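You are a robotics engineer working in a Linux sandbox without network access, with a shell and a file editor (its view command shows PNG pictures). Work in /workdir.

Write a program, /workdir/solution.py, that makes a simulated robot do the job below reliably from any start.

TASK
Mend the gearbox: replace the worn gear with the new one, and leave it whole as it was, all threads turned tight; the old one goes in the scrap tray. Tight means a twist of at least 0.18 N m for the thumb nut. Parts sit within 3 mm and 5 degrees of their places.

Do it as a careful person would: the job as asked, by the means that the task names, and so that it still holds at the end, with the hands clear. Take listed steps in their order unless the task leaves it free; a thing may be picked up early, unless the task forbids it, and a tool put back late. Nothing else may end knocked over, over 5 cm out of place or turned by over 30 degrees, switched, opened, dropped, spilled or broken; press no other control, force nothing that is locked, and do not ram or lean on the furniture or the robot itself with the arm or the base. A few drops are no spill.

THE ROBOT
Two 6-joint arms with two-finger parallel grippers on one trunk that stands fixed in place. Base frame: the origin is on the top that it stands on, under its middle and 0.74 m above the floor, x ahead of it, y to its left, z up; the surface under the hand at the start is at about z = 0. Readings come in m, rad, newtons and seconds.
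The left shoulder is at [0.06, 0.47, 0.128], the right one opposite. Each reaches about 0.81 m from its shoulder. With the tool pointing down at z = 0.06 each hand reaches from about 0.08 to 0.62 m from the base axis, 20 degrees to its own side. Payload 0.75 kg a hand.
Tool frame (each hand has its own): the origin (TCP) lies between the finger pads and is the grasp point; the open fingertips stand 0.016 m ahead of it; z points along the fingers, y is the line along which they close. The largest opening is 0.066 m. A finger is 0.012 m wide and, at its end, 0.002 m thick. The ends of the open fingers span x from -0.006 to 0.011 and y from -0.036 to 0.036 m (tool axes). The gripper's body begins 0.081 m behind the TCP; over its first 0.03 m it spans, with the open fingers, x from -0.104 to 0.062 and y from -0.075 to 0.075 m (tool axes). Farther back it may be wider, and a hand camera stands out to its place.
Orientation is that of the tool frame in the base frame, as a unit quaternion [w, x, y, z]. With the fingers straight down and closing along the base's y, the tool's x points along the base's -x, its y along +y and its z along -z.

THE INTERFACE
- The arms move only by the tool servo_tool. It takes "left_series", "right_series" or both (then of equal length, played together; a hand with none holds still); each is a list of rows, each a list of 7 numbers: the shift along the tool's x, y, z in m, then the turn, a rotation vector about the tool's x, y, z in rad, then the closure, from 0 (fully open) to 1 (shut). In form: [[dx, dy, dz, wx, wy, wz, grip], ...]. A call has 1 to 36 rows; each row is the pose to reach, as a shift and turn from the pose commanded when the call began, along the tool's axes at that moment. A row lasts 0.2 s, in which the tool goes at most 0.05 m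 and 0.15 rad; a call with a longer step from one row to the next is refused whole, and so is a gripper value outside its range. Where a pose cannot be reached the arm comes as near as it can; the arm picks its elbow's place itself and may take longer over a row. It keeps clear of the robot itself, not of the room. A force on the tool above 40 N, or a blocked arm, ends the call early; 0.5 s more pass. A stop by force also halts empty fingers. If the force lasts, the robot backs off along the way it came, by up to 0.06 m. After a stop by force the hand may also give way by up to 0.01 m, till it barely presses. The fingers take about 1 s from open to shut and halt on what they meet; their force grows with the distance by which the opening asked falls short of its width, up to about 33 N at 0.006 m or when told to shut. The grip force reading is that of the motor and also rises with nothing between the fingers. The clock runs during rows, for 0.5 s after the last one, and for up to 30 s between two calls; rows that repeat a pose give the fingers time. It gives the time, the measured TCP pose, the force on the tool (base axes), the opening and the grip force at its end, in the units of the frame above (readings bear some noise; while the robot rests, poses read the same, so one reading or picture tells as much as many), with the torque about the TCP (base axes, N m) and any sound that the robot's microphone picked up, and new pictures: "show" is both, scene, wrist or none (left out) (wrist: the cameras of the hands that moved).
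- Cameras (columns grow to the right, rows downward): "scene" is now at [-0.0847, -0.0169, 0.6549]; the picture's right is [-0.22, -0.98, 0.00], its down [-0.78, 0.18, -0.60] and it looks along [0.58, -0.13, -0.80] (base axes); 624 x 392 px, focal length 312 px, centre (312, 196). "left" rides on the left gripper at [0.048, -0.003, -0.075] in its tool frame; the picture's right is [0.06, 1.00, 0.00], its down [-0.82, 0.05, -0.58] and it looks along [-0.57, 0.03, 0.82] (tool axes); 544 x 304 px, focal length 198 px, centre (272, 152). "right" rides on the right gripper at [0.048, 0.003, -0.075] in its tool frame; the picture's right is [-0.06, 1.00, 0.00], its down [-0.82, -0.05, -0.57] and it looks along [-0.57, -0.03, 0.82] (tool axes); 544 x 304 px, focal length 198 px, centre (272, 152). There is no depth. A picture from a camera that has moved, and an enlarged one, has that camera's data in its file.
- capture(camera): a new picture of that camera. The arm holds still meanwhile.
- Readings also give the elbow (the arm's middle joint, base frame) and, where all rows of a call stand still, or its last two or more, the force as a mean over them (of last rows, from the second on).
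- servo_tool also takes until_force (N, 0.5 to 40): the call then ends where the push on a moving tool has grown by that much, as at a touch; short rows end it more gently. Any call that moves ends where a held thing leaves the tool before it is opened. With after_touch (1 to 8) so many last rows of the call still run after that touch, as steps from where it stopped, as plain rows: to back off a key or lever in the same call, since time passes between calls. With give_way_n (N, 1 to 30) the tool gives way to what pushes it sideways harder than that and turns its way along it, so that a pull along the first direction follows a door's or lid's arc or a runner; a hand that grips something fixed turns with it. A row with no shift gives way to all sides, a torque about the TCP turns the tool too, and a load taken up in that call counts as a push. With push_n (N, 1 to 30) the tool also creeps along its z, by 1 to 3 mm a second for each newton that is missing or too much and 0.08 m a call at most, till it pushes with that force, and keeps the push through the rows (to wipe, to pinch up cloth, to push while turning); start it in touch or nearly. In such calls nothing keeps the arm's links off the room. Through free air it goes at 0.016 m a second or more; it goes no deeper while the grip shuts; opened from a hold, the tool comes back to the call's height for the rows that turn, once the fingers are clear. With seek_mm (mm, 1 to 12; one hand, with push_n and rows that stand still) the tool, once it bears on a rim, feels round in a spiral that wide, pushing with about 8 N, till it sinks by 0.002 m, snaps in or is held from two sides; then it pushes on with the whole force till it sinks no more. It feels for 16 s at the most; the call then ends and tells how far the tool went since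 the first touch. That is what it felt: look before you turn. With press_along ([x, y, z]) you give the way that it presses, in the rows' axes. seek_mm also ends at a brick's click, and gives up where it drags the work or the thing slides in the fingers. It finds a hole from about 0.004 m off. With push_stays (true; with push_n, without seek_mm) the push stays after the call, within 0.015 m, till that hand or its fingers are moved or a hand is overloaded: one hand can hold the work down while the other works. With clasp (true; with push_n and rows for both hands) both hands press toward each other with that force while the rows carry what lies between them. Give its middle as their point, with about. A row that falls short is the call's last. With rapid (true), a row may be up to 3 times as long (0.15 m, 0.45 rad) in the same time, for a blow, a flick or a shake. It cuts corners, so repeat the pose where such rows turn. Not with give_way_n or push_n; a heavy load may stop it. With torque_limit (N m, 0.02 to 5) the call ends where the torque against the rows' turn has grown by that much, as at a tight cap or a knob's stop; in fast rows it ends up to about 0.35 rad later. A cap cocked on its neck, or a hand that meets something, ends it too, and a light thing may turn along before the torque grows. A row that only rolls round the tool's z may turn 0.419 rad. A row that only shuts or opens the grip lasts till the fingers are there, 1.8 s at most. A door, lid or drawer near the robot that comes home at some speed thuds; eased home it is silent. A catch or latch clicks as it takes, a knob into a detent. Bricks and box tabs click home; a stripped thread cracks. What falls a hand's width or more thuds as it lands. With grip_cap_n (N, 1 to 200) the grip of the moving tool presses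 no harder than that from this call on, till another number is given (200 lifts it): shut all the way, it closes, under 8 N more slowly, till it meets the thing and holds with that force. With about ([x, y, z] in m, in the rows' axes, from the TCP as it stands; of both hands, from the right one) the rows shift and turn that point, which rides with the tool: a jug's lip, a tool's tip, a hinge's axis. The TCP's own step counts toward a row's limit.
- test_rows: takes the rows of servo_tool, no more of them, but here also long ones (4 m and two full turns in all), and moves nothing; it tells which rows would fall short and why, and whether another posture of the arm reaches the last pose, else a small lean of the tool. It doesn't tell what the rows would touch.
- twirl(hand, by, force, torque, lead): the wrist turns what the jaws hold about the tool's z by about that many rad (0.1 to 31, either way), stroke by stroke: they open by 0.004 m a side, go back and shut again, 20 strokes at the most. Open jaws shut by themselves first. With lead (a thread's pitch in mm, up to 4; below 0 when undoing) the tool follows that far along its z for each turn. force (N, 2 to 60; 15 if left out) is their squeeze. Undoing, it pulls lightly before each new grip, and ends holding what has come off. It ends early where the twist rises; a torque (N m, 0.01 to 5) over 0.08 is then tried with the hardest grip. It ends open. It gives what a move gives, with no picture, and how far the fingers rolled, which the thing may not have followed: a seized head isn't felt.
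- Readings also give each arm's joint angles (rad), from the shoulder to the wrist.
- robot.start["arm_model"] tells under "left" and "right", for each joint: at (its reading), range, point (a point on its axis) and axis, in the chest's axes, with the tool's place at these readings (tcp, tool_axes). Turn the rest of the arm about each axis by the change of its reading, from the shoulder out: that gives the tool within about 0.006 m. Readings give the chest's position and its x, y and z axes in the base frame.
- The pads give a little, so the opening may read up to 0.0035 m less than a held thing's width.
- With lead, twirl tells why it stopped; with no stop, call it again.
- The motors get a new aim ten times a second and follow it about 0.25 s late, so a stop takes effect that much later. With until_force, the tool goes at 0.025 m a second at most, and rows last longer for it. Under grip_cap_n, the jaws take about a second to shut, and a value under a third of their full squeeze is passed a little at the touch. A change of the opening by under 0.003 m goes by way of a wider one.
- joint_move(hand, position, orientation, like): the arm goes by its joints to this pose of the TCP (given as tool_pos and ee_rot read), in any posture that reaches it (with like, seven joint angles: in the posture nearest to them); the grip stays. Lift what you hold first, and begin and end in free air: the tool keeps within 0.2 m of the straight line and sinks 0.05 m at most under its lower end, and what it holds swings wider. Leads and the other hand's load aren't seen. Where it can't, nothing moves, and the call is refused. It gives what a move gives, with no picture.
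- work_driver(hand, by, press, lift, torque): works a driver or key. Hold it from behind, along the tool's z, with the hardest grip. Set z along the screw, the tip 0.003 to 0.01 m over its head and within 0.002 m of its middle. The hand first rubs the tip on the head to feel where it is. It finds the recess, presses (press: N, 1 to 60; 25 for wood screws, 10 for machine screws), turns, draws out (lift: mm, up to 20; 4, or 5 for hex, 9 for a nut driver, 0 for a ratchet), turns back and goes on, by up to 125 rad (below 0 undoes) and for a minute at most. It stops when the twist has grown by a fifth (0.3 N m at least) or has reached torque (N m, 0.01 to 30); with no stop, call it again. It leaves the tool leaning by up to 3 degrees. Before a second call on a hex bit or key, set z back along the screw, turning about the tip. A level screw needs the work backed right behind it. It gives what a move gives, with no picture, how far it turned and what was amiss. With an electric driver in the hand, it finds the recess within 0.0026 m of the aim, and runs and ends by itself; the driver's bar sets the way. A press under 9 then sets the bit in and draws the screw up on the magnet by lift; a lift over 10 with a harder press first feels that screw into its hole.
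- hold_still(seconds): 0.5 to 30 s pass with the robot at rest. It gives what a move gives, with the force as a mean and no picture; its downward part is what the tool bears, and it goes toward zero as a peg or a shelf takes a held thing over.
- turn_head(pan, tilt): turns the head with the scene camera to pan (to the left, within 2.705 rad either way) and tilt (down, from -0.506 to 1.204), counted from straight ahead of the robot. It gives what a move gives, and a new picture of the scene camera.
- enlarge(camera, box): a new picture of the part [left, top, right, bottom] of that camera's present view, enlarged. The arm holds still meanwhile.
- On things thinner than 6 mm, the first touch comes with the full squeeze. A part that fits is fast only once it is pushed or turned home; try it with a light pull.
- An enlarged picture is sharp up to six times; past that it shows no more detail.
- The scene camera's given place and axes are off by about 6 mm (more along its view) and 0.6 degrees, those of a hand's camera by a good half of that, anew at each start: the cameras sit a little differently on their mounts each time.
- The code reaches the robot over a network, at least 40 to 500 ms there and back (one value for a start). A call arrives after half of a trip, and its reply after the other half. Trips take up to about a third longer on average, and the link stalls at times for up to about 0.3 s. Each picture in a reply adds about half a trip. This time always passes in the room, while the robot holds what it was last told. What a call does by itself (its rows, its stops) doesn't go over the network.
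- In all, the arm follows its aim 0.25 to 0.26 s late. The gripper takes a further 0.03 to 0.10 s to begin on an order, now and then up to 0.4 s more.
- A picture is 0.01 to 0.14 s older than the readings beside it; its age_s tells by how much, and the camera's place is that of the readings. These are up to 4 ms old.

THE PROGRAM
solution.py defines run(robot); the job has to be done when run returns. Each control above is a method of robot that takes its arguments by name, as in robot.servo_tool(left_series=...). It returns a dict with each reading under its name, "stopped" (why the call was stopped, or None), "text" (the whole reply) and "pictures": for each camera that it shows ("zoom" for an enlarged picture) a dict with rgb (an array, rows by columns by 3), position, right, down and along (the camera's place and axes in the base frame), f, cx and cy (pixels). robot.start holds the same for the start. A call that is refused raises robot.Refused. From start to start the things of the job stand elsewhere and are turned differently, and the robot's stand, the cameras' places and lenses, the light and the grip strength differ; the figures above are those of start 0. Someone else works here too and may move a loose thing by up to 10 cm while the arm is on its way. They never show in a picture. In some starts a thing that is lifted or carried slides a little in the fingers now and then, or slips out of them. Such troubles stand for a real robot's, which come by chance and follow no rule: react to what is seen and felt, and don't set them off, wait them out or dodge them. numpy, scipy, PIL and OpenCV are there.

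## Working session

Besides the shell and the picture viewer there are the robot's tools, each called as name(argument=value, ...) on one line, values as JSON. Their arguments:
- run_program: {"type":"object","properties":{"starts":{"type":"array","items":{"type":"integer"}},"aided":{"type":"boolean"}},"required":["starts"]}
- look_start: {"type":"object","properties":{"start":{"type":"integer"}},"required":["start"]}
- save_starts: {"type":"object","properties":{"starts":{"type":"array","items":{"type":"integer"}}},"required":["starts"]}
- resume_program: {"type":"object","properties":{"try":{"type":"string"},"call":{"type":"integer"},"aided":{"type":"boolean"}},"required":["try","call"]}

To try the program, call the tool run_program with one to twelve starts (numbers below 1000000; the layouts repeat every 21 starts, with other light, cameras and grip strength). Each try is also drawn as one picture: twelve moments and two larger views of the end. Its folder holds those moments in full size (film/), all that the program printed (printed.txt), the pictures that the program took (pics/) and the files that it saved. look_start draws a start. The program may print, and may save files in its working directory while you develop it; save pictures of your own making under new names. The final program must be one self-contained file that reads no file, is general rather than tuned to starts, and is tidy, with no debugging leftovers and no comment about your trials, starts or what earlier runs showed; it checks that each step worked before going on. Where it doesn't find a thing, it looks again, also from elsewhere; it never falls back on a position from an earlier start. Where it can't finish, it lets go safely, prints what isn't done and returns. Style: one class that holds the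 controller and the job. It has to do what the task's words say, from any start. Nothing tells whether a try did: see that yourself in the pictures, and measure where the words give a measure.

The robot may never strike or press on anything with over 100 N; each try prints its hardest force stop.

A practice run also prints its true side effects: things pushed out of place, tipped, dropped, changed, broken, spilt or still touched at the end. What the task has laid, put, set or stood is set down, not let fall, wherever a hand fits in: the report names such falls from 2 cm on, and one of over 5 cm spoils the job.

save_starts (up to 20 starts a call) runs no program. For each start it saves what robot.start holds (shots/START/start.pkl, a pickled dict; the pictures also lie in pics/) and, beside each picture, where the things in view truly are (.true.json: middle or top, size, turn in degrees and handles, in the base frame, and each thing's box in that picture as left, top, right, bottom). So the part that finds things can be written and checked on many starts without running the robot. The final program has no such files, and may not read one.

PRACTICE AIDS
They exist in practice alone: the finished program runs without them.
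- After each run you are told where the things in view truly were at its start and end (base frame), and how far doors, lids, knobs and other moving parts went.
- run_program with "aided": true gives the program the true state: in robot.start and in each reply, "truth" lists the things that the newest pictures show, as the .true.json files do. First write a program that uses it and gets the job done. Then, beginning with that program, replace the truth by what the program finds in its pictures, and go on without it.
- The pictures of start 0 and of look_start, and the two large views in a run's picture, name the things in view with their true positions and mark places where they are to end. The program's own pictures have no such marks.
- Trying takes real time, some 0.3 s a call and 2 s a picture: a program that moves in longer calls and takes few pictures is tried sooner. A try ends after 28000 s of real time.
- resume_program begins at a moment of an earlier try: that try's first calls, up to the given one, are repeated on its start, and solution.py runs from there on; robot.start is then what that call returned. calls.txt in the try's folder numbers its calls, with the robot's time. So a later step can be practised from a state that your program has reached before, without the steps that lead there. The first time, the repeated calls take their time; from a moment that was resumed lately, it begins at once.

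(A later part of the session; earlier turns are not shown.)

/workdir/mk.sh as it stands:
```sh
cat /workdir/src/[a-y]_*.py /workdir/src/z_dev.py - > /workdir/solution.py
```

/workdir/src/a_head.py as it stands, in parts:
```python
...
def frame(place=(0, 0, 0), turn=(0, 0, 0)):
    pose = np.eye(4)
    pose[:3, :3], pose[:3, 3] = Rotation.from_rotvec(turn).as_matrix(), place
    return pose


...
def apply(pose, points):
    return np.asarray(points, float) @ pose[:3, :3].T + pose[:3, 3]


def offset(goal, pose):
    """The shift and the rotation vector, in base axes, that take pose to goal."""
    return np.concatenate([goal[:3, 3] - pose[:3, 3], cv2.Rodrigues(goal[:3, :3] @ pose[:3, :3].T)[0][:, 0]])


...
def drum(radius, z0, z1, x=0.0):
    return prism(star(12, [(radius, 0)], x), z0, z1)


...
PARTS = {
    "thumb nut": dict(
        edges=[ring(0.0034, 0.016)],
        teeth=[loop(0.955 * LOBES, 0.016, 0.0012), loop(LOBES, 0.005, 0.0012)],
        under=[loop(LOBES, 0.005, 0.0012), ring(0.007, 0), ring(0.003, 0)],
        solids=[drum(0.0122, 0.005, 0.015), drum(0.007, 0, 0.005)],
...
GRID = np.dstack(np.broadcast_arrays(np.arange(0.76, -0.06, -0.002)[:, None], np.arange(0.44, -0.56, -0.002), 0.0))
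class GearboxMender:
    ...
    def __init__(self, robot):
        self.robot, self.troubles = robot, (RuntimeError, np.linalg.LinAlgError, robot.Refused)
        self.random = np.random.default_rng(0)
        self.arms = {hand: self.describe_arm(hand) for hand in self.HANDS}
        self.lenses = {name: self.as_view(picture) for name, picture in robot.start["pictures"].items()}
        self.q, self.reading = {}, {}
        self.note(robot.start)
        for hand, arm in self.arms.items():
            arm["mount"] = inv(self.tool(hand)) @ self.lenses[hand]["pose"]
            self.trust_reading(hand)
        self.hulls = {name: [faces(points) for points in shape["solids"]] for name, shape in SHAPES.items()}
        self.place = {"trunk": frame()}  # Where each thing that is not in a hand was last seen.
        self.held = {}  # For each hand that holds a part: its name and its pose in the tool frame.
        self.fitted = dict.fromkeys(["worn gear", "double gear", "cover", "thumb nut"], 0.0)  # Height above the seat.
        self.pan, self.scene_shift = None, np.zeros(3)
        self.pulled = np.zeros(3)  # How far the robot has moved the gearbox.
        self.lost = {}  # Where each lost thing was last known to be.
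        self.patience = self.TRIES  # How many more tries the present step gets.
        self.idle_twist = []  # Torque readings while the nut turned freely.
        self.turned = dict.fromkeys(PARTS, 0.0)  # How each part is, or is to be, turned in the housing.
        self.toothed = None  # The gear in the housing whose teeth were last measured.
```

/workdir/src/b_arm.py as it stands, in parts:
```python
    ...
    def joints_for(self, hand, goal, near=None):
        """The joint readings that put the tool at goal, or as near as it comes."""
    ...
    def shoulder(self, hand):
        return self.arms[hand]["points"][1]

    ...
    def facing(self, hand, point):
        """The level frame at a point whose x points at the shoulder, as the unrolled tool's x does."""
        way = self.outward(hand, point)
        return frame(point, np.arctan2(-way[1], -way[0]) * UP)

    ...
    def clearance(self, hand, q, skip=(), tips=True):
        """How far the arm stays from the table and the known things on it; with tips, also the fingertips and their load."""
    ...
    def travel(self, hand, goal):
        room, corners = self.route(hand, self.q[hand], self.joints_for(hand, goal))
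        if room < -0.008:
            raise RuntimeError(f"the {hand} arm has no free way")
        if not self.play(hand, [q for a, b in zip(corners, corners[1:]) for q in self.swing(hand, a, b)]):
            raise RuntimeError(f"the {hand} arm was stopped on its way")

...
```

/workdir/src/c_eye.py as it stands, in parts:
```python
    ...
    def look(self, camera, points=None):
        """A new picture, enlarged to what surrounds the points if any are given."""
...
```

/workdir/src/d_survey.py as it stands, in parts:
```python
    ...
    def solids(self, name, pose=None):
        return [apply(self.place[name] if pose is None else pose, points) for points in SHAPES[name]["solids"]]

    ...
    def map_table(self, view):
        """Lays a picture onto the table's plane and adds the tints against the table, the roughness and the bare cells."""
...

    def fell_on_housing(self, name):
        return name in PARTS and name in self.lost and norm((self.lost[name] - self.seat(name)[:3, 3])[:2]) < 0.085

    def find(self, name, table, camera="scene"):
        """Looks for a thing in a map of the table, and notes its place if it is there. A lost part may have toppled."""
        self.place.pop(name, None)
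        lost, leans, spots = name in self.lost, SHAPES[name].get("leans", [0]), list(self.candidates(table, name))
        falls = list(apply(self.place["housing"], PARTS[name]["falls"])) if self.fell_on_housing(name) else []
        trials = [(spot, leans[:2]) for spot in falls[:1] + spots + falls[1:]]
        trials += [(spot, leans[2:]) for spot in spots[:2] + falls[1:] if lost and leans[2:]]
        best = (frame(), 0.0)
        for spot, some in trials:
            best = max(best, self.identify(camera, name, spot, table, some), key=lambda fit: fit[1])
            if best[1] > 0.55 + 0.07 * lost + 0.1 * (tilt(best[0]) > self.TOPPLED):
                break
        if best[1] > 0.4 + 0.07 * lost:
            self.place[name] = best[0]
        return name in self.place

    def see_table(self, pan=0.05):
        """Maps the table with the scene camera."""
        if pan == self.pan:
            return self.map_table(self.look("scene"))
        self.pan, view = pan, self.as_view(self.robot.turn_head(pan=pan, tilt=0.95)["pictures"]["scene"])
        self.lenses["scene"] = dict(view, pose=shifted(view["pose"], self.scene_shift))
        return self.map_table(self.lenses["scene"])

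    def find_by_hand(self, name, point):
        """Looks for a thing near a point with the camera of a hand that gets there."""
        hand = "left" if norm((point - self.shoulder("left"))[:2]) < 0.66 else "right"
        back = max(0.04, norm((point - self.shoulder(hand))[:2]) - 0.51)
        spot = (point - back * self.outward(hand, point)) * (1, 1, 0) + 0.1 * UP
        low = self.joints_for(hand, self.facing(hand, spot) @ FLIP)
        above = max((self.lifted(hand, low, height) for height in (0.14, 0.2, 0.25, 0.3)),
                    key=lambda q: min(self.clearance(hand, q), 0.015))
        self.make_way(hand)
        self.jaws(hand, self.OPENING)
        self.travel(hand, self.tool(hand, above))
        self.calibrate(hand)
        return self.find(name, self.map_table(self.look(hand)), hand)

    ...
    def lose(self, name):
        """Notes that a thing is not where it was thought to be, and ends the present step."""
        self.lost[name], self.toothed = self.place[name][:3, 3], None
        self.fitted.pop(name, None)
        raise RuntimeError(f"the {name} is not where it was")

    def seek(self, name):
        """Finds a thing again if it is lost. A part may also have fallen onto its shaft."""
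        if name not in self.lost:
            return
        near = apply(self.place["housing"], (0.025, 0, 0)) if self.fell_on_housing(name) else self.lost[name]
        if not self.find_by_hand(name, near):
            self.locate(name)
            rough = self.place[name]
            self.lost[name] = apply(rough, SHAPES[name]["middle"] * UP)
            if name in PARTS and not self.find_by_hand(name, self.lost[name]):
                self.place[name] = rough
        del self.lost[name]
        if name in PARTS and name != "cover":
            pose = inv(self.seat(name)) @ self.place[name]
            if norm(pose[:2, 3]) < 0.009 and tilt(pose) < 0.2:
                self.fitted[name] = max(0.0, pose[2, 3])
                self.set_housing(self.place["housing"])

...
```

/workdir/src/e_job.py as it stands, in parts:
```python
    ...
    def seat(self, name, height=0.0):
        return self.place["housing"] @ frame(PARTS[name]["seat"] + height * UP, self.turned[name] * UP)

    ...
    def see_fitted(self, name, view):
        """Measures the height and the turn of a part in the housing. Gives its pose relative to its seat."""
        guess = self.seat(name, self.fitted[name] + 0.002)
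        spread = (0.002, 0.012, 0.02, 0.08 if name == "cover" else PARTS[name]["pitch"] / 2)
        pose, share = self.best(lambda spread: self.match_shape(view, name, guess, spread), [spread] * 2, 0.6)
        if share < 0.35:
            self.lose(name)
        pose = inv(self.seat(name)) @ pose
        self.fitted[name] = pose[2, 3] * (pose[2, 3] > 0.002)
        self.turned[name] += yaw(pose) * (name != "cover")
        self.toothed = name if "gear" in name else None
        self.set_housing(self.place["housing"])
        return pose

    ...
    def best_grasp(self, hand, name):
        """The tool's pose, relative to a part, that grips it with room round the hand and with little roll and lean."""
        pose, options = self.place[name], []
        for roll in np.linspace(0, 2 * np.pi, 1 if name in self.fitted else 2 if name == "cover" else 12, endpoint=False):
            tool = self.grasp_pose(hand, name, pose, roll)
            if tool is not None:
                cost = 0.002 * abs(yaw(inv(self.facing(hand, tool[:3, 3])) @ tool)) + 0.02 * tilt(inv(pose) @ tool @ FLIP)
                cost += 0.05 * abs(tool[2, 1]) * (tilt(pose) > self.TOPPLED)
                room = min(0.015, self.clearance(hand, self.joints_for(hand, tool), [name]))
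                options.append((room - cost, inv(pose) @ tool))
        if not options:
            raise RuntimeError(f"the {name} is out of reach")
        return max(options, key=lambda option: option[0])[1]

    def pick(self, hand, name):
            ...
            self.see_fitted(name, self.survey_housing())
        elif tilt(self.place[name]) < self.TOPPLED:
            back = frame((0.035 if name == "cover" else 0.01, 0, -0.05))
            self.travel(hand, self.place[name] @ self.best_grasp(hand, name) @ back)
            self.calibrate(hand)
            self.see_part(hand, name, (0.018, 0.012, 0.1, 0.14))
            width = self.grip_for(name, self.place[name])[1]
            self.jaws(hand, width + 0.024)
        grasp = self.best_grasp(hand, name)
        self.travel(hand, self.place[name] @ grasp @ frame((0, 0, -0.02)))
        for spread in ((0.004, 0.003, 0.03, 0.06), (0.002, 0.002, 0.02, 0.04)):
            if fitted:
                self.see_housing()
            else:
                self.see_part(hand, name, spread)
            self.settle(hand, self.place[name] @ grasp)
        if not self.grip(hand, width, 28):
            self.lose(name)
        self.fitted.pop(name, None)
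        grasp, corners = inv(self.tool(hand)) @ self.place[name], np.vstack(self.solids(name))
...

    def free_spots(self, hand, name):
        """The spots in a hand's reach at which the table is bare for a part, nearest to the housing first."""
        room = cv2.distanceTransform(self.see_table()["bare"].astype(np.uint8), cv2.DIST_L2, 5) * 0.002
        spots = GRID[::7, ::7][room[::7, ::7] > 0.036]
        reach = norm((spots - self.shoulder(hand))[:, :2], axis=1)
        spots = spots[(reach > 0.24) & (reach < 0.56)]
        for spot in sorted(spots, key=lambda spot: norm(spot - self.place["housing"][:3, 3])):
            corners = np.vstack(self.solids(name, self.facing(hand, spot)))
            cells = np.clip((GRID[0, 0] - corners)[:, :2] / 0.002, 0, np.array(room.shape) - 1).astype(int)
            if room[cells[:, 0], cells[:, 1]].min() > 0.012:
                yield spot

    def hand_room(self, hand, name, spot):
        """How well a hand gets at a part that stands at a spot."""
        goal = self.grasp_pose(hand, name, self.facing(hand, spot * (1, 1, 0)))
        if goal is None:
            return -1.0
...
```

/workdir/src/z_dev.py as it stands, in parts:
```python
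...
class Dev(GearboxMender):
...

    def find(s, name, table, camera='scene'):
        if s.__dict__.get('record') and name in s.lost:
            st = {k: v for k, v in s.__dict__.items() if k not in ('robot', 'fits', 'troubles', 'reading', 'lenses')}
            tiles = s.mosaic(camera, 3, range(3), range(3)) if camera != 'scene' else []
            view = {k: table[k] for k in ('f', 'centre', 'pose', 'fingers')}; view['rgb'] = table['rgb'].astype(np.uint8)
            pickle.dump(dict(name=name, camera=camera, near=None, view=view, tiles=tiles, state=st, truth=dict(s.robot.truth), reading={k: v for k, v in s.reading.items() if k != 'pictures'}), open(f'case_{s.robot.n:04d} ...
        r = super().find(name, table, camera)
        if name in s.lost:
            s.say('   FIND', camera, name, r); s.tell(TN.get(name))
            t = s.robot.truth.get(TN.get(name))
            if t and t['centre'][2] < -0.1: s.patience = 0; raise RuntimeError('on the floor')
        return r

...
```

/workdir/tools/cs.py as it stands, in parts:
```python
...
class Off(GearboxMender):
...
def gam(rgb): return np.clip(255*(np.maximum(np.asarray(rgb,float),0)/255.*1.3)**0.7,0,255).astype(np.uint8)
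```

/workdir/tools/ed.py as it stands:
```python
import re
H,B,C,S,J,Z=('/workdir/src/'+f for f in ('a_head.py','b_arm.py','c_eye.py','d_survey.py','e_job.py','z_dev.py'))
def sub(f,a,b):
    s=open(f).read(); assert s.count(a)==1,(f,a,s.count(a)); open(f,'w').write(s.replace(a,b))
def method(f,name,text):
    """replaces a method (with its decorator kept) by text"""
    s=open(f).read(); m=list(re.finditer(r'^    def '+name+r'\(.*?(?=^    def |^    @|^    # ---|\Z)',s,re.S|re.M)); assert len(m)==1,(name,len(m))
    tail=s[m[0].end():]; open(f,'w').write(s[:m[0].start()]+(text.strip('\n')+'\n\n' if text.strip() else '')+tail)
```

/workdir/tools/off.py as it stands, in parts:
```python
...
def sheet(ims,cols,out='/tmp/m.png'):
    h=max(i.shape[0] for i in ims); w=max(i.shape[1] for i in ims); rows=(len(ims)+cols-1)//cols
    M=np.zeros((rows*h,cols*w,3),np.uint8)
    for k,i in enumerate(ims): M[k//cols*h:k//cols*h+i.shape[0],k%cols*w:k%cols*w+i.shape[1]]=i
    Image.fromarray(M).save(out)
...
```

View /tmp/m.png

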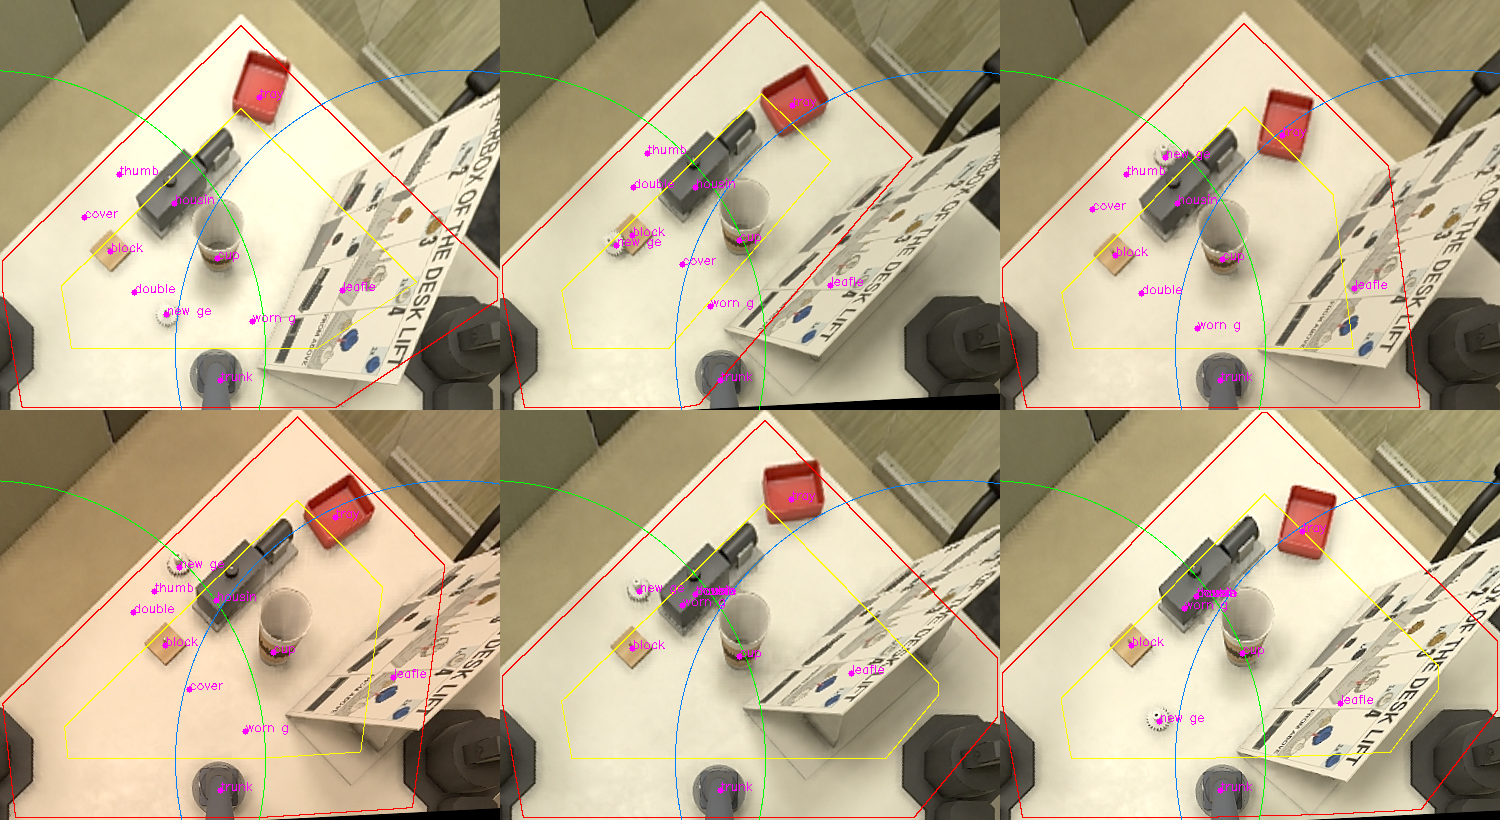

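```bash
cd /workdir; rm -rf /tmp/src_v4; cp -r src /tmp/src_v4; cat > /tmp/e1.py <<'E'
exec(open('/workdir/tools/ed.py').read())
method(J,'free_spots','''
    def free_spots(self, hand, name):
        """The spots in a hand's reach at which the table is bare for a part: first those near the housing,
        but so far from the edge that a slipping part would stay on the table."""
        table = self.see_table()
        room, inside = (0.002 * cv2.distanceTransform(table[key].astype(np.uint8), cv2.DIST_L2, 5)
                        for key in ("bare", "top"))
        reach = norm((GRID - self.shoulder(hand))[..., :2], axis=2)
        cost = norm(GRID - self.place["housing"][:3, 3], axis=2) + 3 * np.maximum(0, 0.13 - inside)
        free = ((room > 0.036) & (reach > 0.24) & (reach < 0.56))[::7, ::7]
        for spot in GRID[::7, ::7][free][np.argsort(cost[::7, ::7][free])]:
            corners = np.vstack(self.solids(name, self.facing(hand, spot)))
            cells = np.clip((GRID[0, 0] - corners)[:, :2] / 0.002, 0, np.array(room.shape) - 1).astype(int)
            if room[cells[:, 0], cells[:, 1]].min() > 0.012:
                yield spot
''')
sub(J,'''                room = min(0.015, self.clearance(hand, self.joints_for(hand, tool), [name]))
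''','''                cost += 0.012 * sum(norm(offset(tool, other) * (25, 25, 25, 1, 1, 1)) < 0.7 for other in self.missed)
                room = min(0.015, self.clearance(hand, self.joints_for(hand, tool), [name]))
''')
sub(J,'''        grasp = self.best_grasp(hand, name)
        self.travel(hand, self.place[name] @ grasp @ frame((0, 0, -0.02)))
''','''        grasp = self.best_grasp(hand, name)
        self.missed.append(self.place[name] @ grasp)
        self.travel(hand, self.place[name] @ grasp @ frame((0, 0, -0.02)))
''')
sub(J,'''            self.lose(name)
        self.fitted.pop(name, None)
''','''            self.lose(name)
        self.missed.clear()
        self.fitted.pop(name, None)
''')
sub(H,'''        self.idle_twist = []''','''        self.missed = []  # The tool's poses for the grips that have failed since the last good one.
        self.idle_twist = []''')
method(S,'fell_on_housing','')
sub(S,'''    def find(self, name, table, camera="scene"):
        """Looks for a thing in a map of the table, and notes its place if it is there. A lost part may have toppled."""
''','''    def find(self, name, table, camera="scene", falls=()):
        """Looks for a thing in a map of the table and at the spots onto which it may have fallen, and notes its
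        place if it is there. A lost part may have toppled."""
''')
sub(S,'''        falls = list(apply(self.place["housing"], PARTS[name]["falls"])) if self.fell_on_housing(name) else []
        trials = [(spot, leans[:2]) for spot in falls[:1] + spots + falls[1:]]
        trials += [(spot, leans[2:]) for spot in spots[:2] + falls[1:] if lost and leans[2:]]
''','''        trials = [(spot, leans[:2]) for spot in (*falls[:1], *spots, *falls[1:])]
        trials += [(spot, leans[2:]) for spot in (*spots[:2], *falls[1:]) if lost and leans[2:]]
''')
sub(S,'def find_by_hand(self, name, point):','def find_by_hand(self, name, point, falls=()):')
sub(S,'return self.find(name, self.map_table(self.look(hand)), hand)','return self.find(name, self.map_table(self.look(hand)), hand, falls)')
sub(S,'''        near = apply(self.place["housing"], (0.025, 0, 0)) if self.fell_on_housing(name) else self.lost[name]
        if not self.find_by_hand(name, near):
''','''        near, falls = self.lost[name], ()
        if name in PARTS and norm((near - self.seat(name)[:3, 3])[:2]) < 0.085:
            near, *falls = apply(self.place["housing"], [(0.025, 0, 0), *PARTS[name]["falls"]])
        if not self.find_by_hand(name, near, falls):
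''')
sub(Z,"def find(s, name, table, camera='scene'):","def find(s, name, table, camera='scene', falls=()):")
sub(Z,"r = super().find(name, table, camera)","r = super().find(name, table, camera, falls)")
for f in (H,):
    s=open(f).read(); s=re.sub(r', radius=[\d.]+','',s); open(f,'w').write(s)
E
python3 /tmp/e1.py; grep -n '"radius"' src/*; grep -n "radius" src/a_head.py; for r in 31 32; do grep -nE "INJECT|FIND|truth thumb|SOUGHT" runs/031_start$r/log.txt | grep -A1 -E "FIND.*thumb nut False" | head -12; done
```

```text
72:    """An outline that repeats a profile of (radius, sideways offset) count times round (x, 0)."""
77:def ring(radius, z, x=0.0, count=24, kind=ANY):
78:    return loop(star(count, [(radius / np.cos(np.pi / count), 0)], x), z, 1.0, kind)
89:def drum(radius, z0, z1, x=0.0):
90:    return prism(star(12, [(radius, 0)], x), z0, z1)
89:#108 t207    FIND left thumb nut False
90:      truth thumb nut [0.411, 0.06, 0.071] 116.0 93
--
120:#147 t420    FIND left thumb nut False
121:      truth thumb nut [0.411, 0.06, 0.071] 116.0 93
--
178:#209 t860    FIND left thumb nut False
179:      truth thumb nut [0.388, 0.05, 0.066] 70.0 180
186:#216 t980    FIND scene thumb nut False
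187:      truth thumb nut [0.388, 0.05, 0.066] 70.0 180
194:#223 t980    FIND scene thumb nut False
195:      truth thumb nut [0.388, 0.05, 0.066] 70.0 180
120:#145 t221    FIND left thumb nut False
121:      truth thumb nut [0.39, 0.004, 0.066] 58.0 180
127:#151 t347    FIND scene thumb nut False
128:      truth thumb nut [0.39, 0.004, 0.066] 58.0 180
135:#158 t347    FIND scene thumb nut False
136:      truth thumb nut [0.39, 0.004, 0.066] 58.0 180
141:#163 t347    FIND scene thumb nut False
142:      truth thumb nut [0.39, 0.004, 0.066] 58.0 180
148:#179 t593    FIND left thumb nut False
149:      truth thumb nut [0.39, 0.004, 0.066] 58.0 180
157:#197 t684    FIND left thumb nut False
158:      truth thumb nut [0.39, 0.004, 0.066] 58.0 180
```

```bash
cd /workdir; ls runs/031_start31/case* runs/031_start32/case* | head -30 | tr '\n' ' '; sed -n 165,178p runs/031_start31/log.txt; sed -n 107,120p runs/031_start32/log.txt
```

```text
runs/031_start31/case_0103.pkl runs/031_start31/case_0110.pkl runs/031_start31/case_0128.pkl runs/031_start31/case_0203.pkl runs/031_start31/case_0211.pkl runs/031_start31/case_0217.pkl runs/031_start31/case_0224.pkl runs/031_start31/case_0241.pkl runs/031_start31/case_0259.pkl runs/031_start31/case_0275.pkl runs/031_start31/case_0293.pkl runs/031_start31/case_0305.pkl runs/031_start31/case_0325.pkl runs/031_start31/case_0344.pkl runs/031_start31/case_0352.pkl runs/031_start31/case_0358.pkl runs/031_start31/case_0364.pkl runs/031_start31/case_0382.pkl runs/031_start31/case_0399.pkl runs/031_start31/case_0415.pkl runs/031_start31/case_0433.pkl runs/031_start31/case_0445.pkl runs/031_start31/case_0463.pkl runs/031_start31/case_0499.pkl runs/031_start31/case_0546.pkl runs/031_start31/case_0583.pkl runs/031_start31/case_0614.pkl runs/031_start31/case_0643.pkl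 runs/031_start31/case_0673.pkl runs/031_start31/case_0704.pkl       truth gear cover [0.389, 0.05, 0.035] 135.0 0
      truth blue double gear [0.389, 0.049, 0.036] 135.0 0
      truth gear [0.147, 0.124, 0.013] -99.0 0
      truth paper cup [0.279, -0.039, 0.056] 120.0 0
#191 t857 RECOVER
#191 t857 STEP redo thumb nut [np.float64(0.11758402812297468)]
#192 t858    route left 44 top 140 to [410.21 149.14 139.99]
#204 t860    identify left thumb nut [367.11 120.4   57.  ] [368.84 122.46  45.37] 13 tilt 0 0.3
#205 t860    identify left thumb nut [380.87 108.98  53.  ] [374.51 117.2   57.14] 16 tilt 13 0.22
#206 t860    identify left thumb nut [424.46  65.38  53.  ] [417.05  52.52  78.95] 10 tilt 23 0.23
#207 t860    identify left thumb nut [365.74 103.98  57.  ] [372.94 117.6   26.9 ] 26 tilt 18 0.37
#208 t860    identify left thumb nut [367.11 120.4   57.  ] [369.39 120.87  43.94] 20 tilt 28 0.23
#209 t860    identify left thumb nut [380.87 108.98  53.  ] [361.44 113.93  52.79] 11 tilt 56 0.25
#209 t860    FIND left thumb nut False
      truth gear cover [0.354, 0.014, 0.035] 135.0 0
      truth blue double gear [0.354, 0.014, 0.036] 135.0 0
      truth gear [0.215, 0.233, 0.013] 131.0 0
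      truth paper cup [0.244, -0.074, 0.056] 120.0 0
#127 t218 RECOVER
#127 t218 STEP redo thumb nut [np.float64(0.06495277426468556)]
#128 t219    route left 49 top 140 to [382.38 111.36 139.99]
#140 t221    identify left thumb nut [336.63  82.13  52.  ] [340.64  87.58  53.91] -3 tilt 21 0.34
#141 t221    identify left thumb nut [321.39  88.84  37.  ] [330.3   81.93  32.74] 12 tilt 18 0.27
#142 t221    identify left thumb nut [394.71  30.86  44.  ] [392.78  25.92  54.24] 1 tilt 16 0.36
#143 t221    identify left thumb nut [320.56  78.95  58.  ] [327.34  83.38  51.49] -13 tilt 15 0.25
#144 t221    identify left thumb nut [336.63  82.13  52.  ] [335.34  74.22  60.3 ] -12 tilt 68 0.24
#145 t221    identify left thumb nut [321.39  88.84  37.  ] [325.46  83.18  45.36] -3 tilt 58 0.27
#145 t221    FIND left thumb nut False
```

```bash
cd /workdir; grep -m3 "truth thumb" runs/031_start31/log.txt; sed -n 150,164p runs/031_start31/log.txt; cat > /tmp/c7.py <<'E'
exec(open('/workdir/tools/cs.py').read())
ims=[]
for f in ['runs/031_start31/case_0203.pkl','runs/031_start32/case_0139.pkl']:
    s=Off('/workdir/'+f); print(s.lost, s.place['housing'][:3,3], s.fitted)
    ims+= [gam(s.view['rgb']), gam(s.look('x',drum(.05,0,.02)+s.tc)['rgb'])]
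sheet(ims,2)
E
ls runs/031_start32/case_01*; python3 /tmp/c7.py
```

```text
      truth thumb nut [0.389, 0.049, 0.066] 135.0 0
      truth thumb nut [0.389, 0.049, 0.072] 99.0 0
      truth thumb nut [0.411, 0.06, 0.071] 116.0 93
#172 t824    fit thumb nut [-0.78 -0.83 -0.85] [ 2.42 -5.79 -1.36] 0.57
#173 t829    best_grasp left thumb nut part tilt 2 rel 0 tool tilt 2 roll 0
#173 t829    route left 1000 top 70 to [351.02 244.33  36.73]
#175 t831    fit thumb nut [-0.23  0.72  0.29] [-0.39  0.93 -0.14] 0.73
#181 t840    settle 6 [-0.08 -0.35  0.92] [-1.22 -0.23 -0.08]
#182 t840    fit thumb nut [-0.43 -0.09 -0.47] [-0.28  0.47  0.14] 0.83
#183 t842    settle 1 [-0.48  0.15  1.17] [ 0.37 -0.16 -0.65]
#186 t846    fit thumb nut held [ 0.23  0.23 -0.09] [-0.02  0.15 -0.86] 0.75
#186 t846    grasp thumb nut [-0.09  0.09 19.84] axis [-0.16  0.01] gap 0.0244 True
#186 t846    route left 18 top 108 to [387.2   47.52 104.39]
#188 t851    route left 19 top 110 to [451.83 146.03  34.84]
#189 t854 INJECT drop ('redo', 'thumb nut') [440.2  121.91  91.78]
#191 t857 TROUBLE RuntimeError('injected drop')
      truth drive housing [0.418, 0.02, 0.036] 135.0 0
      truth thumb nut [0.388, 0.05, 0.066] 70.0 180
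runs/031_start32/case_0107.pkl
runs/031_start32/case_0139.pkl
runs/031_start32/case_0147.pkl
runs/031_start32/case_0152.pkl
runs/031_start32/case_0159.pkl
runs/031_start32/case_0175.pkl
runs/031_start32/case_0191.pkl
{'thumb nut': array([0.4397, 0.1221, 0.0917])} [ 0.3874  0.0475 -0.0004] {'worn gear': 0.0, 'double gear': 0.0, 'cover': 0.0}
{'thumb nut': array([0.4091, 0.0816, 0.1056])} [0.3545 0.0145 0.0003] {'worn gear': 0.0, 'double gear': 0.0, 'cover': 0.0}
```

View /tmp/m.png

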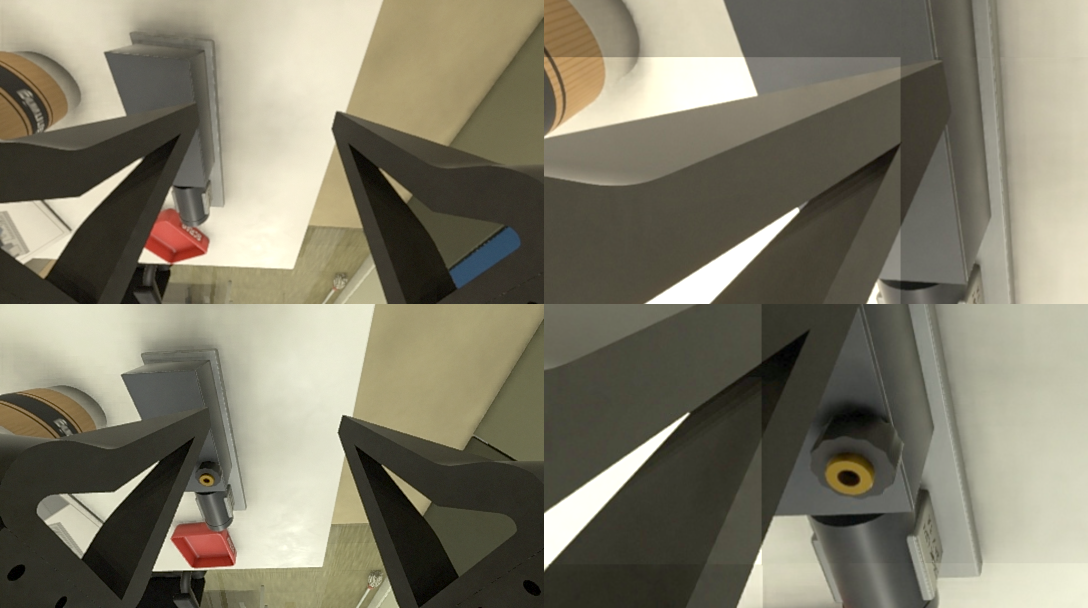

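```bash
cd /workdir; cat > /tmp/e2.py <<'E'
exec(open('/workdir/tools/ed.py').read())
sub(S,'''        near, falls = self.lost[name], ()
        if name in PARTS and norm((near - self.seat(name)[:3, 3])[:2]) < 0.085:
            near, *falls = apply(self.place["housing"], [(0.025, 0, 0), *PARTS[name]["falls"]])
        if not self.find_by_hand(name, near, falls):
''','''        places = [(self.lost[name], ())]
        if name in PARTS:
            middle, *falls = apply(self.place["housing"], [(0.025, 0, 0), *PARTS[name]["falls"]])
            places.insert(int(norm((self.lost[name] - self.seat(name)[:3, 3])[:2]) > 0.085), (middle, falls))
        if not any(self.find_by_hand(name, *place) for place in places):
''')
E
python3 /tmp/e2.py; sh mk.sh < tools/full.txt; python3 -c "import solution"; cat tools/lg.sh
```

```text
for d in "$@"; do echo "== $d"; grep -E "STEP|TROUBLE|INJECT|SOUGHT|STOP|heard|tray_pose| at [ndct]" runs/$d/log.txt | grep -v " roll " | sed -e 's/; the commanded pose is now the measured one//' -e 's/ F \[.*//' | cut -c1-130; done
```

run_program(starts=[3,10,11,12], aided=true)

```text
start 3: the program ran to its end; ended at 683 s after 431 calls; force stops 0; side effects: used cup tipped; used cup was pushed out of place; picture: runs/032_start3/film.png
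truly, at the start (base frame, m): gear middle [0.406, 0.164, 0.013], turned 61.0 degrees; gear cover middle [0.389, 0.049, 0.035], turned 135.0 degrees; thumb nut middle [0.389, 0.049, 0.066], turned 135.0 degrees; scrap tray top [0.592, -0.139, 0.004], turned 99.0 degrees; paper cup middle [0.279, -0.039, 0.056], turned 120.0 degrees; leaflet middle [0.243, -0.265, 0.133], turned 132.0 degrees; drive housing middle [0.418, 0.02, 0.036], turned 135.0 degrees; scrap tray middle [0.592, -0.139, 0.014], turned 99.0 degrees
truly, at the end (base frame, m): brass pinion middle [0.413, 0.026, 0.039], turned 135.0 degrees; gear middle [0.365, 0.074, 0.031], turned 53.0 degrees; gear cover middle [0.389, 0.05, 0.035], turned 135.0 degrees; thumb nut middle [0.389, 0.05, 0.066], turned 63.0 degrees; worn gear middle [0.59, -0.131, 0.017], turned 56.0 degrees; scrap tray top [0.592, -0.139, 0.004], turned 99.0 degrees; leaflet middle [0.243, -0.265, 0.133], turned 132.0 degrees; paper cup middle [0.343, -0.192, 0.036], turned 17.0 degrees
The gearbox is mended and tight, and the worn gear lies in the scrap tray.

start 10: the program ran to its end; ended at 786 s after 414 calls; force stops 0; side effects: none; picture: runs/032_start10/film.png
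truly, at the start (base frame, m): gear middle [0.147, 0.124, 0.013], turned -99.0 degrees; gear cover middle [0.389, 0.049, 0.035], turned 135.0 degrees; thumb nut middle [0.389, 0.049, 0.066], turned 135.0 degrees; scrap tray top [0.518, -0.162, 0.004], turned 166.0 degrees; paper cup middle [0.279, -0.039, 0.056], turned 120.0 degrees; leaflet middle [0.18, -0.236, 0.133], turned 139.0 degrees; drive housing middle [0.418, 0.02, 0.036], turned 135.0 degrees; scrap tray middle [0.518, -0.162, 0.014], turned 166.0 degrees
truly, at the end (base frame, m): brass pinion middle [0.412, 0.028, 0.039], turned 134.0 degrees; gear middle [0.364, 0.077, 0.031], turned -62.0 degrees; blue double gear middle [0.388, 0.053, 0.036], turned 134.0 degrees; gear cover middle [0.388, 0.053, 0.035], turned 135.0 degrees; thumb nut middle [0.388, 0.052, 0.066], turned 60.0 degrees; worn gear middle [0.513, -0.159, 0.017], turned 46.0 degrees; scrap tray top [0.517, -0.163, 0.004], turned 166.0 degrees; leaflet middle [0.18, -0.236, 0.133], turned 139.0 degrees; scrap tray middle [0.517, -0.163, 0.014], turned 166.0 degrees
Trying again, as the cover is not where it was.
The gearbox is mended and tight, and the worn gear lies in the scrap tray.

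start 11: the program ran to its end; ended at 688 s after 409 calls; force stops 0; side effects: none; picture: runs/032_start11/film.png
truly, at the start (base frame, m): gear middle [0.215, 0.233, 0.013], turned 131.0 degrees; gear cover middle [0.354, 0.014, 0.035], turned 135.0 degrees; thumb nut middle [0.354, 0.014, 0.066], turned 135.0 degrees; scrap tray top [0.494, -0.195, 0.004], turned 139.0 degrees; paper cup middle [0.244, -0.074, 0.056], turned 120.0 degrees; drive housing middle [0.383, -0.015, 0.036], turned 135.0 degrees; leaflet middle [0.142, -0.259, 0.133], turned 145.0 degrees; scrap tray middle [0.494, -0.195, 0.014], turned 139.0 degrees
truly, at the end (base frame, m): brass pinion middle [0.377, -0.007, 0.039], turned 134.0 degrees; gear middle [0.33, 0.042, 0.031], turned 156.0 degrees; blue double gear middle [0.353, 0.017, 0.036], turned 151.0 degrees; gear cover middle [0.353, 0.018, 0.035], turned 134.0 degrees; thumb nut middle [0.353, 0.017, 0.066], turned 53.0 degrees; worn gear middle [0.499, -0.191, 0.017], turned 46.0 degrees; scrap tray top [0.494, -0.195, 0.004], turned 139.0 degrees; leaflet middle [0.142, -0.259, 0.133], turned 145.0 degrees; scrap tray middle [0.494, -0.195, 0.014], turned 139.0 degrees
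Trying again, as the double gear is not where it was.
The gearbox is mended and tight, and the worn gear lies in the scrap tray.

start 12: the program ran to its end; ended at 669 s after 399 calls; force stops 0; side effects: none; picture: runs/032_start12/film.png
truly, at the start (base frame, m): gear middle [0.25, 0.139, 0.013], turned -128.0 degrees; gear cover middle [0.389, 0.049, 0.035], turned 135.0 degrees; thumb nut middle [0.389, 0.049, 0.066], turned 135.0 degrees; scrap tray top [0.583, -0.138, 0.004], turned 121.0 degrees; paper cup middle [0.279, -0.039, 0.056], turned 120.0 degrees; drive housing middle [0.418, 0.02, 0.036], turned 135.0 degrees; leaflet middle [0.243, -0.26, 0.133], turned 137.0 degrees; scrap tray middle [0.583, -0.138, 0.014], turned 121.0 degrees
truly, at the end (base frame, m): brass pinion middle [0.413, 0.026, 0.039], turned 135.0 degrees; blue double gear middle [0.388, 0.05, 0.036], turned 135.0 degrees; gear cover middle [0.389, 0.051, 0.035], turned 135.0 degrees; thumb nut middle [0.389, 0.051, 0.066], turned 54.0 degrees; worn gear middle [0.591, -0.133, 0.017], turned 45.0 degrees; scrap tray top [0.584, -0.138, 0.004], turned 121.0 degrees; leaflet middle [0.242, -0.261, 0.133], turned 137.0 degrees
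The gearbox is mended and tight, and the worn gear lies in the scrap tray.
```

```bash
cd /workdir; grep -nE "STEP|TROUBLE|STOP|heard|truth paper|tray_pose|route|identify scene cup" runs/032_start3/log.txt | cut -c1-150 | tail -50
```

```text
189:      truth paper cup [0.279, -0.039, 0.056] 120.0 0
190:#198 t324 STEP put_in double gear
192:#199 t326    route left 34 top 106 to [198.94 193.14  91.5 ]
195:#202 t331    route left 1000 top 95 to [203.63 184.26  62.71]
202:#209 t338    route left 24 top 134 to [388.62  46.32 126.87]
218:#225 t358    route left 31 top 120 to [363.79  80.73 106.54]
228:      truth paper cup [0.279, -0.039, 0.056] 120.0 0
229:#227 t360 STEP put_in cover
230:#227 t360    route left 1000 top 106 to [360.9   79.21 105.96]
233:#229 t362    route left 26 top 138 to [435.44 129.96 137.9 ]
234:#230 t365    route left 44 top 139 to [386.32  48.81 130.9 ]
238:#236 t372    route left 22 top 110 to [176.21  95.68  95.  ]
241:#239 t377    route left 23 top 98 to [184.05  64.61  66.59]
248:#248 t386    route left 20 top 138 to [438.34 131.55 137.72]
250:#250 t391    route left 28 top 146 to [389.02  50.37 130.95]
263:#262 t405    route left 27 top 115 to [363.29  80.89 105.7 ]
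273:      truth paper cup [0.34, -0.177, 0.037] -22.0 82
274:#264 t407 STEP put_in thumb nut
276:#265 t409    route left 23 top 105 to [254.16  83.96  69.  ]
279:#268 t414    route left 1000 top 75 to [260.37  74.46  40.48]
286:#276 t422    route left 20 top 109 to [385.83  49.24 103.13]
300:#288 t436    route left 26 top 120 to [363.7   80.73 104.84]
310:      truth paper cup [0.34, -0.177, 0.037] -22.0 82
311:#290 t437 STEP screw_on
312:#291 t439    route left 1000 top 105 to [361.63  78.58 104.57]
316:#293 t440    route left 20 top 115 to [387.97  48.15  99.67]
339:   #358 STOP stopped in row 14 (left hand): the torque grew by the amount asked; the commanded pose is now the measured one
362:      truth paper cup [0.34, -0.177, 0.037] -22.0 82
363:#378 t576 STEP put_back
370:      truth paper cup [0.34, -0.177, 0.037] -22.0 82
371:#378 t576 STEP scrap worn gear
372:#378 t576    route left 25 top 240 to [390.1  408.99 240.  ]
373:#381 t581    identify scene cup [ 516.59 -348.26   -0.  ] [ 538.41 -352.99    0.85] 0 tilt 1 0.3
374:#382 t581    identify scene cup [ 565.01 -277.49   -0.  ] [ 566.96 -288.81    0.8 ] 0 tilt 0 0.28
375:#383 t581    identify scene cup [ 352.7  -186.24   -0.  ] [ 323.92 -169.55   -1.6 ] 0 tilt 0 0.29
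376:#384 t581    identify scene cup [ 468.17 -419.02   -0.  ] [ 482.85 -402.15   -0.53] 0 tilt 1 0.41
379:#386 t581    tray_pose left -1000 False
380:#386 t581    tray_pose right 23 41
382:#387 t596    route left 30 top 244 to [ 11.02 145.84  79.  ]
385:#390 t604    route left 1000 top 72 to [  7.38 139.06  53.79]
390:#399 t616    route left 40 top 65 to [256.39 -51.04  45.58]
393:#405 t634    route left 26 top 240 to [390.1  408.99 240.  ]
395:#407 t642    route right 48 top 343 to [253.57 -60.8   78.99]
399:#412 t652    route right 1000 top 70 to [257.96 -54.7   52.65]
404:#420 t661    tray_pose right 23 41
405:#420 t661    route right 26 top 107 to [ 569.31 -146.51   83.64]
409:#423 t667    tray_pose right 23 41
410:#423 t667    route right 1000 top 83 to [ 569.78 -146.83   83.47]
414:#430 t676    route right 42 top 340 to [ 390.09 -408.81  339.99]
421:      truth paper cup [0.343, -0.192, 0.036] 17.0 83
```

View /workdir/runs/032_start3/film.png

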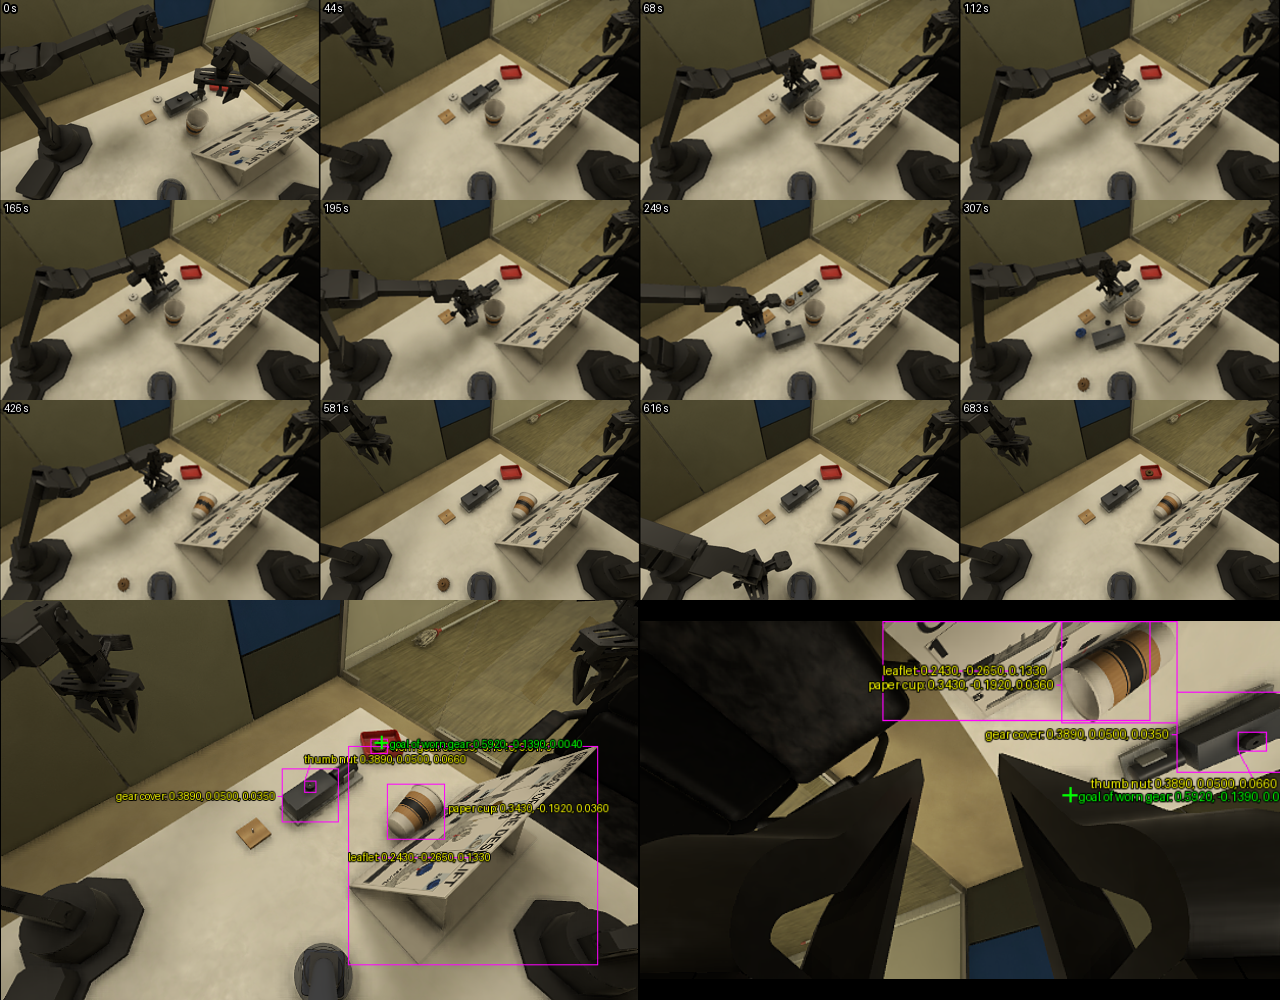

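```bash
cd /workdir; sed -n 229,273p runs/032_start3/log.txt | cut -c1-170; ls runs/032_start3/pics | awk -F_ '$1>=0' | sed -n '1,400p' | tr '\n' ' ' | cut -c1-600; echo; sed -n 228,266p runs/032_start3/calls.txt | cut -c1-150; cat tools/sf.py
```

```text
#227 t360 STEP put_in cover
#227 t360    route left 1000 top 106 to [360.9   79.21 105.96]
#229 t362    fit housing [-12.77  -1.72   3.16] [ 5.15 -1.81  0.49] 0.34
#229 t362    fit housing [0.3  0.32 0.04] [-0.06  0.21  0.01] 0.63
#229 t362    route left 26 top 138 to [435.44 129.96 137.9 ]
#230 t365    route left 44 top 139 to [386.32  48.81 130.9 ]
#234 t370    settle 3 [-0.49  0.11 -1.9 ] [-0.43  0.5  -0.42]
#235 t370    fit housing [-0.63 -3.25 -0.2 ] [-0.01 -0.   -0.01] 0.67
#236 t372    best_grasp left cover part tilt 0 rel 0 tool tilt 0 roll 0
#236 t372    route left 22 top 110 to [176.21  95.68  95.  ]
#238 t376    fit cover [2.86 1.49 1.59] [-0.26  0.4   0.54] 0.83
#239 t377    best_grasp left cover part tilt 0 rel 0 tool tilt 0 roll 1
#239 t377    route left 23 top 98 to [184.05  64.61  66.59]
#241 t379    fit cover [-2.84 -1.89 -0.02] [ 0.08 -0.62 -0.11] 0.94
#243 t381    settle 2 [-0.19  0.46  0.15] [0.18 0.13 0.37]
#244 t381    fit cover [-1.25 -0.35  0.05] [0.18 0.09 0.05] 0.91
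#245 t383    settle 1 [-0.22 -0.37  0.1 ] [-0.14 -0.24 -0.41]
#248 t386    fit cover held [-0.46 -0.08 -0.05] [-0.38  0.12 -0.01] 0.86
#248 t386    grasp cover [-0.01  0.31 45.25] axis [-0.09 -0.19] gap 0.0571 True
#248 t386    route left 20 top 138 to [438.34 131.55 137.72]
#250 t391    fit housing [ 7.01  3.7  -4.74] [ 0.85 -0.85  0.17] 0.65
#250 t391    route left 28 top 146 to [389.02  50.37 130.95]
#252 t394    fit cover held [-0.41 -0.06 -0.16] [ 0.26 -0.2  -0.03] 0.91
#252 t394    grasp cover [-0.26  0.17 45.41] axis [-0.29  0.07] gap 0.0571 True
#254 t397    settle 2 [ 0.63 -0.25  1.02] [0.11 0.19 0.53]
#255 t397    fit cover held [-0.02  0.01  0.  ] [ 0.08 -0.03 -0.02] 0.94
#255 t397    grasp cover [-0.26  0.09 45.41] axis [-0.32  0.15] gap 0.0571 True
#256 t398    settle 1 [-0.32 -0.04 -0.66] [ 0.03 -0.08 -0.16]
#257 t398    fit cover held [ 0.01 -0.    0.02] [0.   0.   0.01] 0.93
#257 t398    grasp cover [-0.25  0.1  45.39] axis [-0.32  0.16] gap 0.0571 True
#257 t398    before cover [ 0.19  0.27 63.36]
#258 t400    at cover [1.27 0.81 6.05] [ 0.03 -1.05 -0.17] F [-0.5, 0.5, -0.3] T [0.01, 0.0, 0.03]
#258 t400    before cover [ 0.48  0.79 49.04]
#259 t402    at cover [-0.18 -0.04 -0.36] [ 0.08 -1.15 -0.02] F [-0.6, 3.4, 4.3] T [-0.08, -0.39, 0.15]
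#262 t405    route left 27 top 115 to [363.29  80.89 105.7 ]
#264 t407    fit housing [-0.41  2.83 -1.43] [-0.03 -0.32 -0.07] 0.8
#264 t407    fit cover [-0.01 -0.   -1.96] [-0.03 -0.05 -0.01] 0.86
#264 t407    seen cover [ 0.03 -0.03  0.04] [-0.03 -0.05 -0.01]
      truth drive housing [0.418, 0.02, 0.036] 135.0 0
      truth thumb nut [0.26, 0.074, 0.008] 77.0 0
      truth gear cover [0.389, 0.05, 0.035] 135.0 0
      truth blue double gear [0.389, 0.049, 0.036] 134.0 0
      truth worn gear [0.006, 0.139, 0.013] 85.0 0
      truth gear [0.365, 0.073, 0.031] 53.0 0
      truth paper cup [0.34, -0.177, 0.037] -22.0 82
000_left.json 000_left.png 000_right.json 000_right.png 000_scene.json 000_scene.png 008_zoom.json 008_zoom.png 009_scene.json 009_scene.png 010_zoom.json 010_zoom.png 011_zoom.json 011_zoom.png 013_zoom.json 013_zoom.png 015_zoom.json 015_zoom.png 016_zoom.json 016_zoom.png 018_zoom.json 018_zoom.png 019_zoom.json 019_zoom.png 020_zoom.json 020_zoom.png 021_zoom.json 021_zoom.png 025_zoom.json 025_zoom.png 028_zoom.json 028_zoom.png 031_zoom.json 031_zoom.png 038_zoom.json 038_zoom.png 047_zoom.json 047_zoom.png 076_zoom.json 076_zoom.png 107_zoom.json 107_zoom.png 111_zoom.json 111_zoom.png 

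228 362.0 s servo_tool
229 362.1 s enlarge
230 365.0 s servo_tool
231 367.0 s servo_tool
232 368.6 s servo_tool
233 369.5 s servo_tool
234 370.5 s servo_tool
235 370.5 s enlarge
236 372.2 s servo_tool
237 375.7 s servo_tool
238 375.8 s enlarge
239 377.0 s servo_tool
240 378.7 s servo_tool
241 378.7 s enlarge
242 380.3 s servo_tool
243 381.3 s servo_tool
244 381.3 s enlarge
245 382.7 s servo_tool
246 384.2 s servo_tool
247 385.9 s servo_tool
248 386.0 s enlarge
249 391.1 s servo_tool
250 391.2 s enlarge
251 393.8 s servo_tool
252 393.9 s enlarge
253 395.8 s servo_tool
254 396.8 s servo_tool
255 396.9 s enlarge
256 398.4 s servo_tool
257 398.5 s enlarge
258 400.5 s servo_tool
259 401.8 s servo_tool
260 402.6 s servo_tool
261 403.6 s servo_tool
262 404.9 s servo_tool
263 406.7 s servo_tool
264 406.7 s enlarge
265 408.6 s servo_tool
266 412.0 s servo_tool
exec(open('/workdir/tools/off.py').read())
# usage: sf.py cols scale run:call[:k] ...
ims=[];C={}
for a in sys.argv[3:]:
    run,n,*k=a.split(':'); F=C.setdefault(run,None) or getfits(run); C[run]=F
    ims.append(show([f for f in F if f['n']==int(n)][int(k[0]) if k else -1],float(sys.argv[2])))
sheet(ims,int(sys.argv[1]))
```

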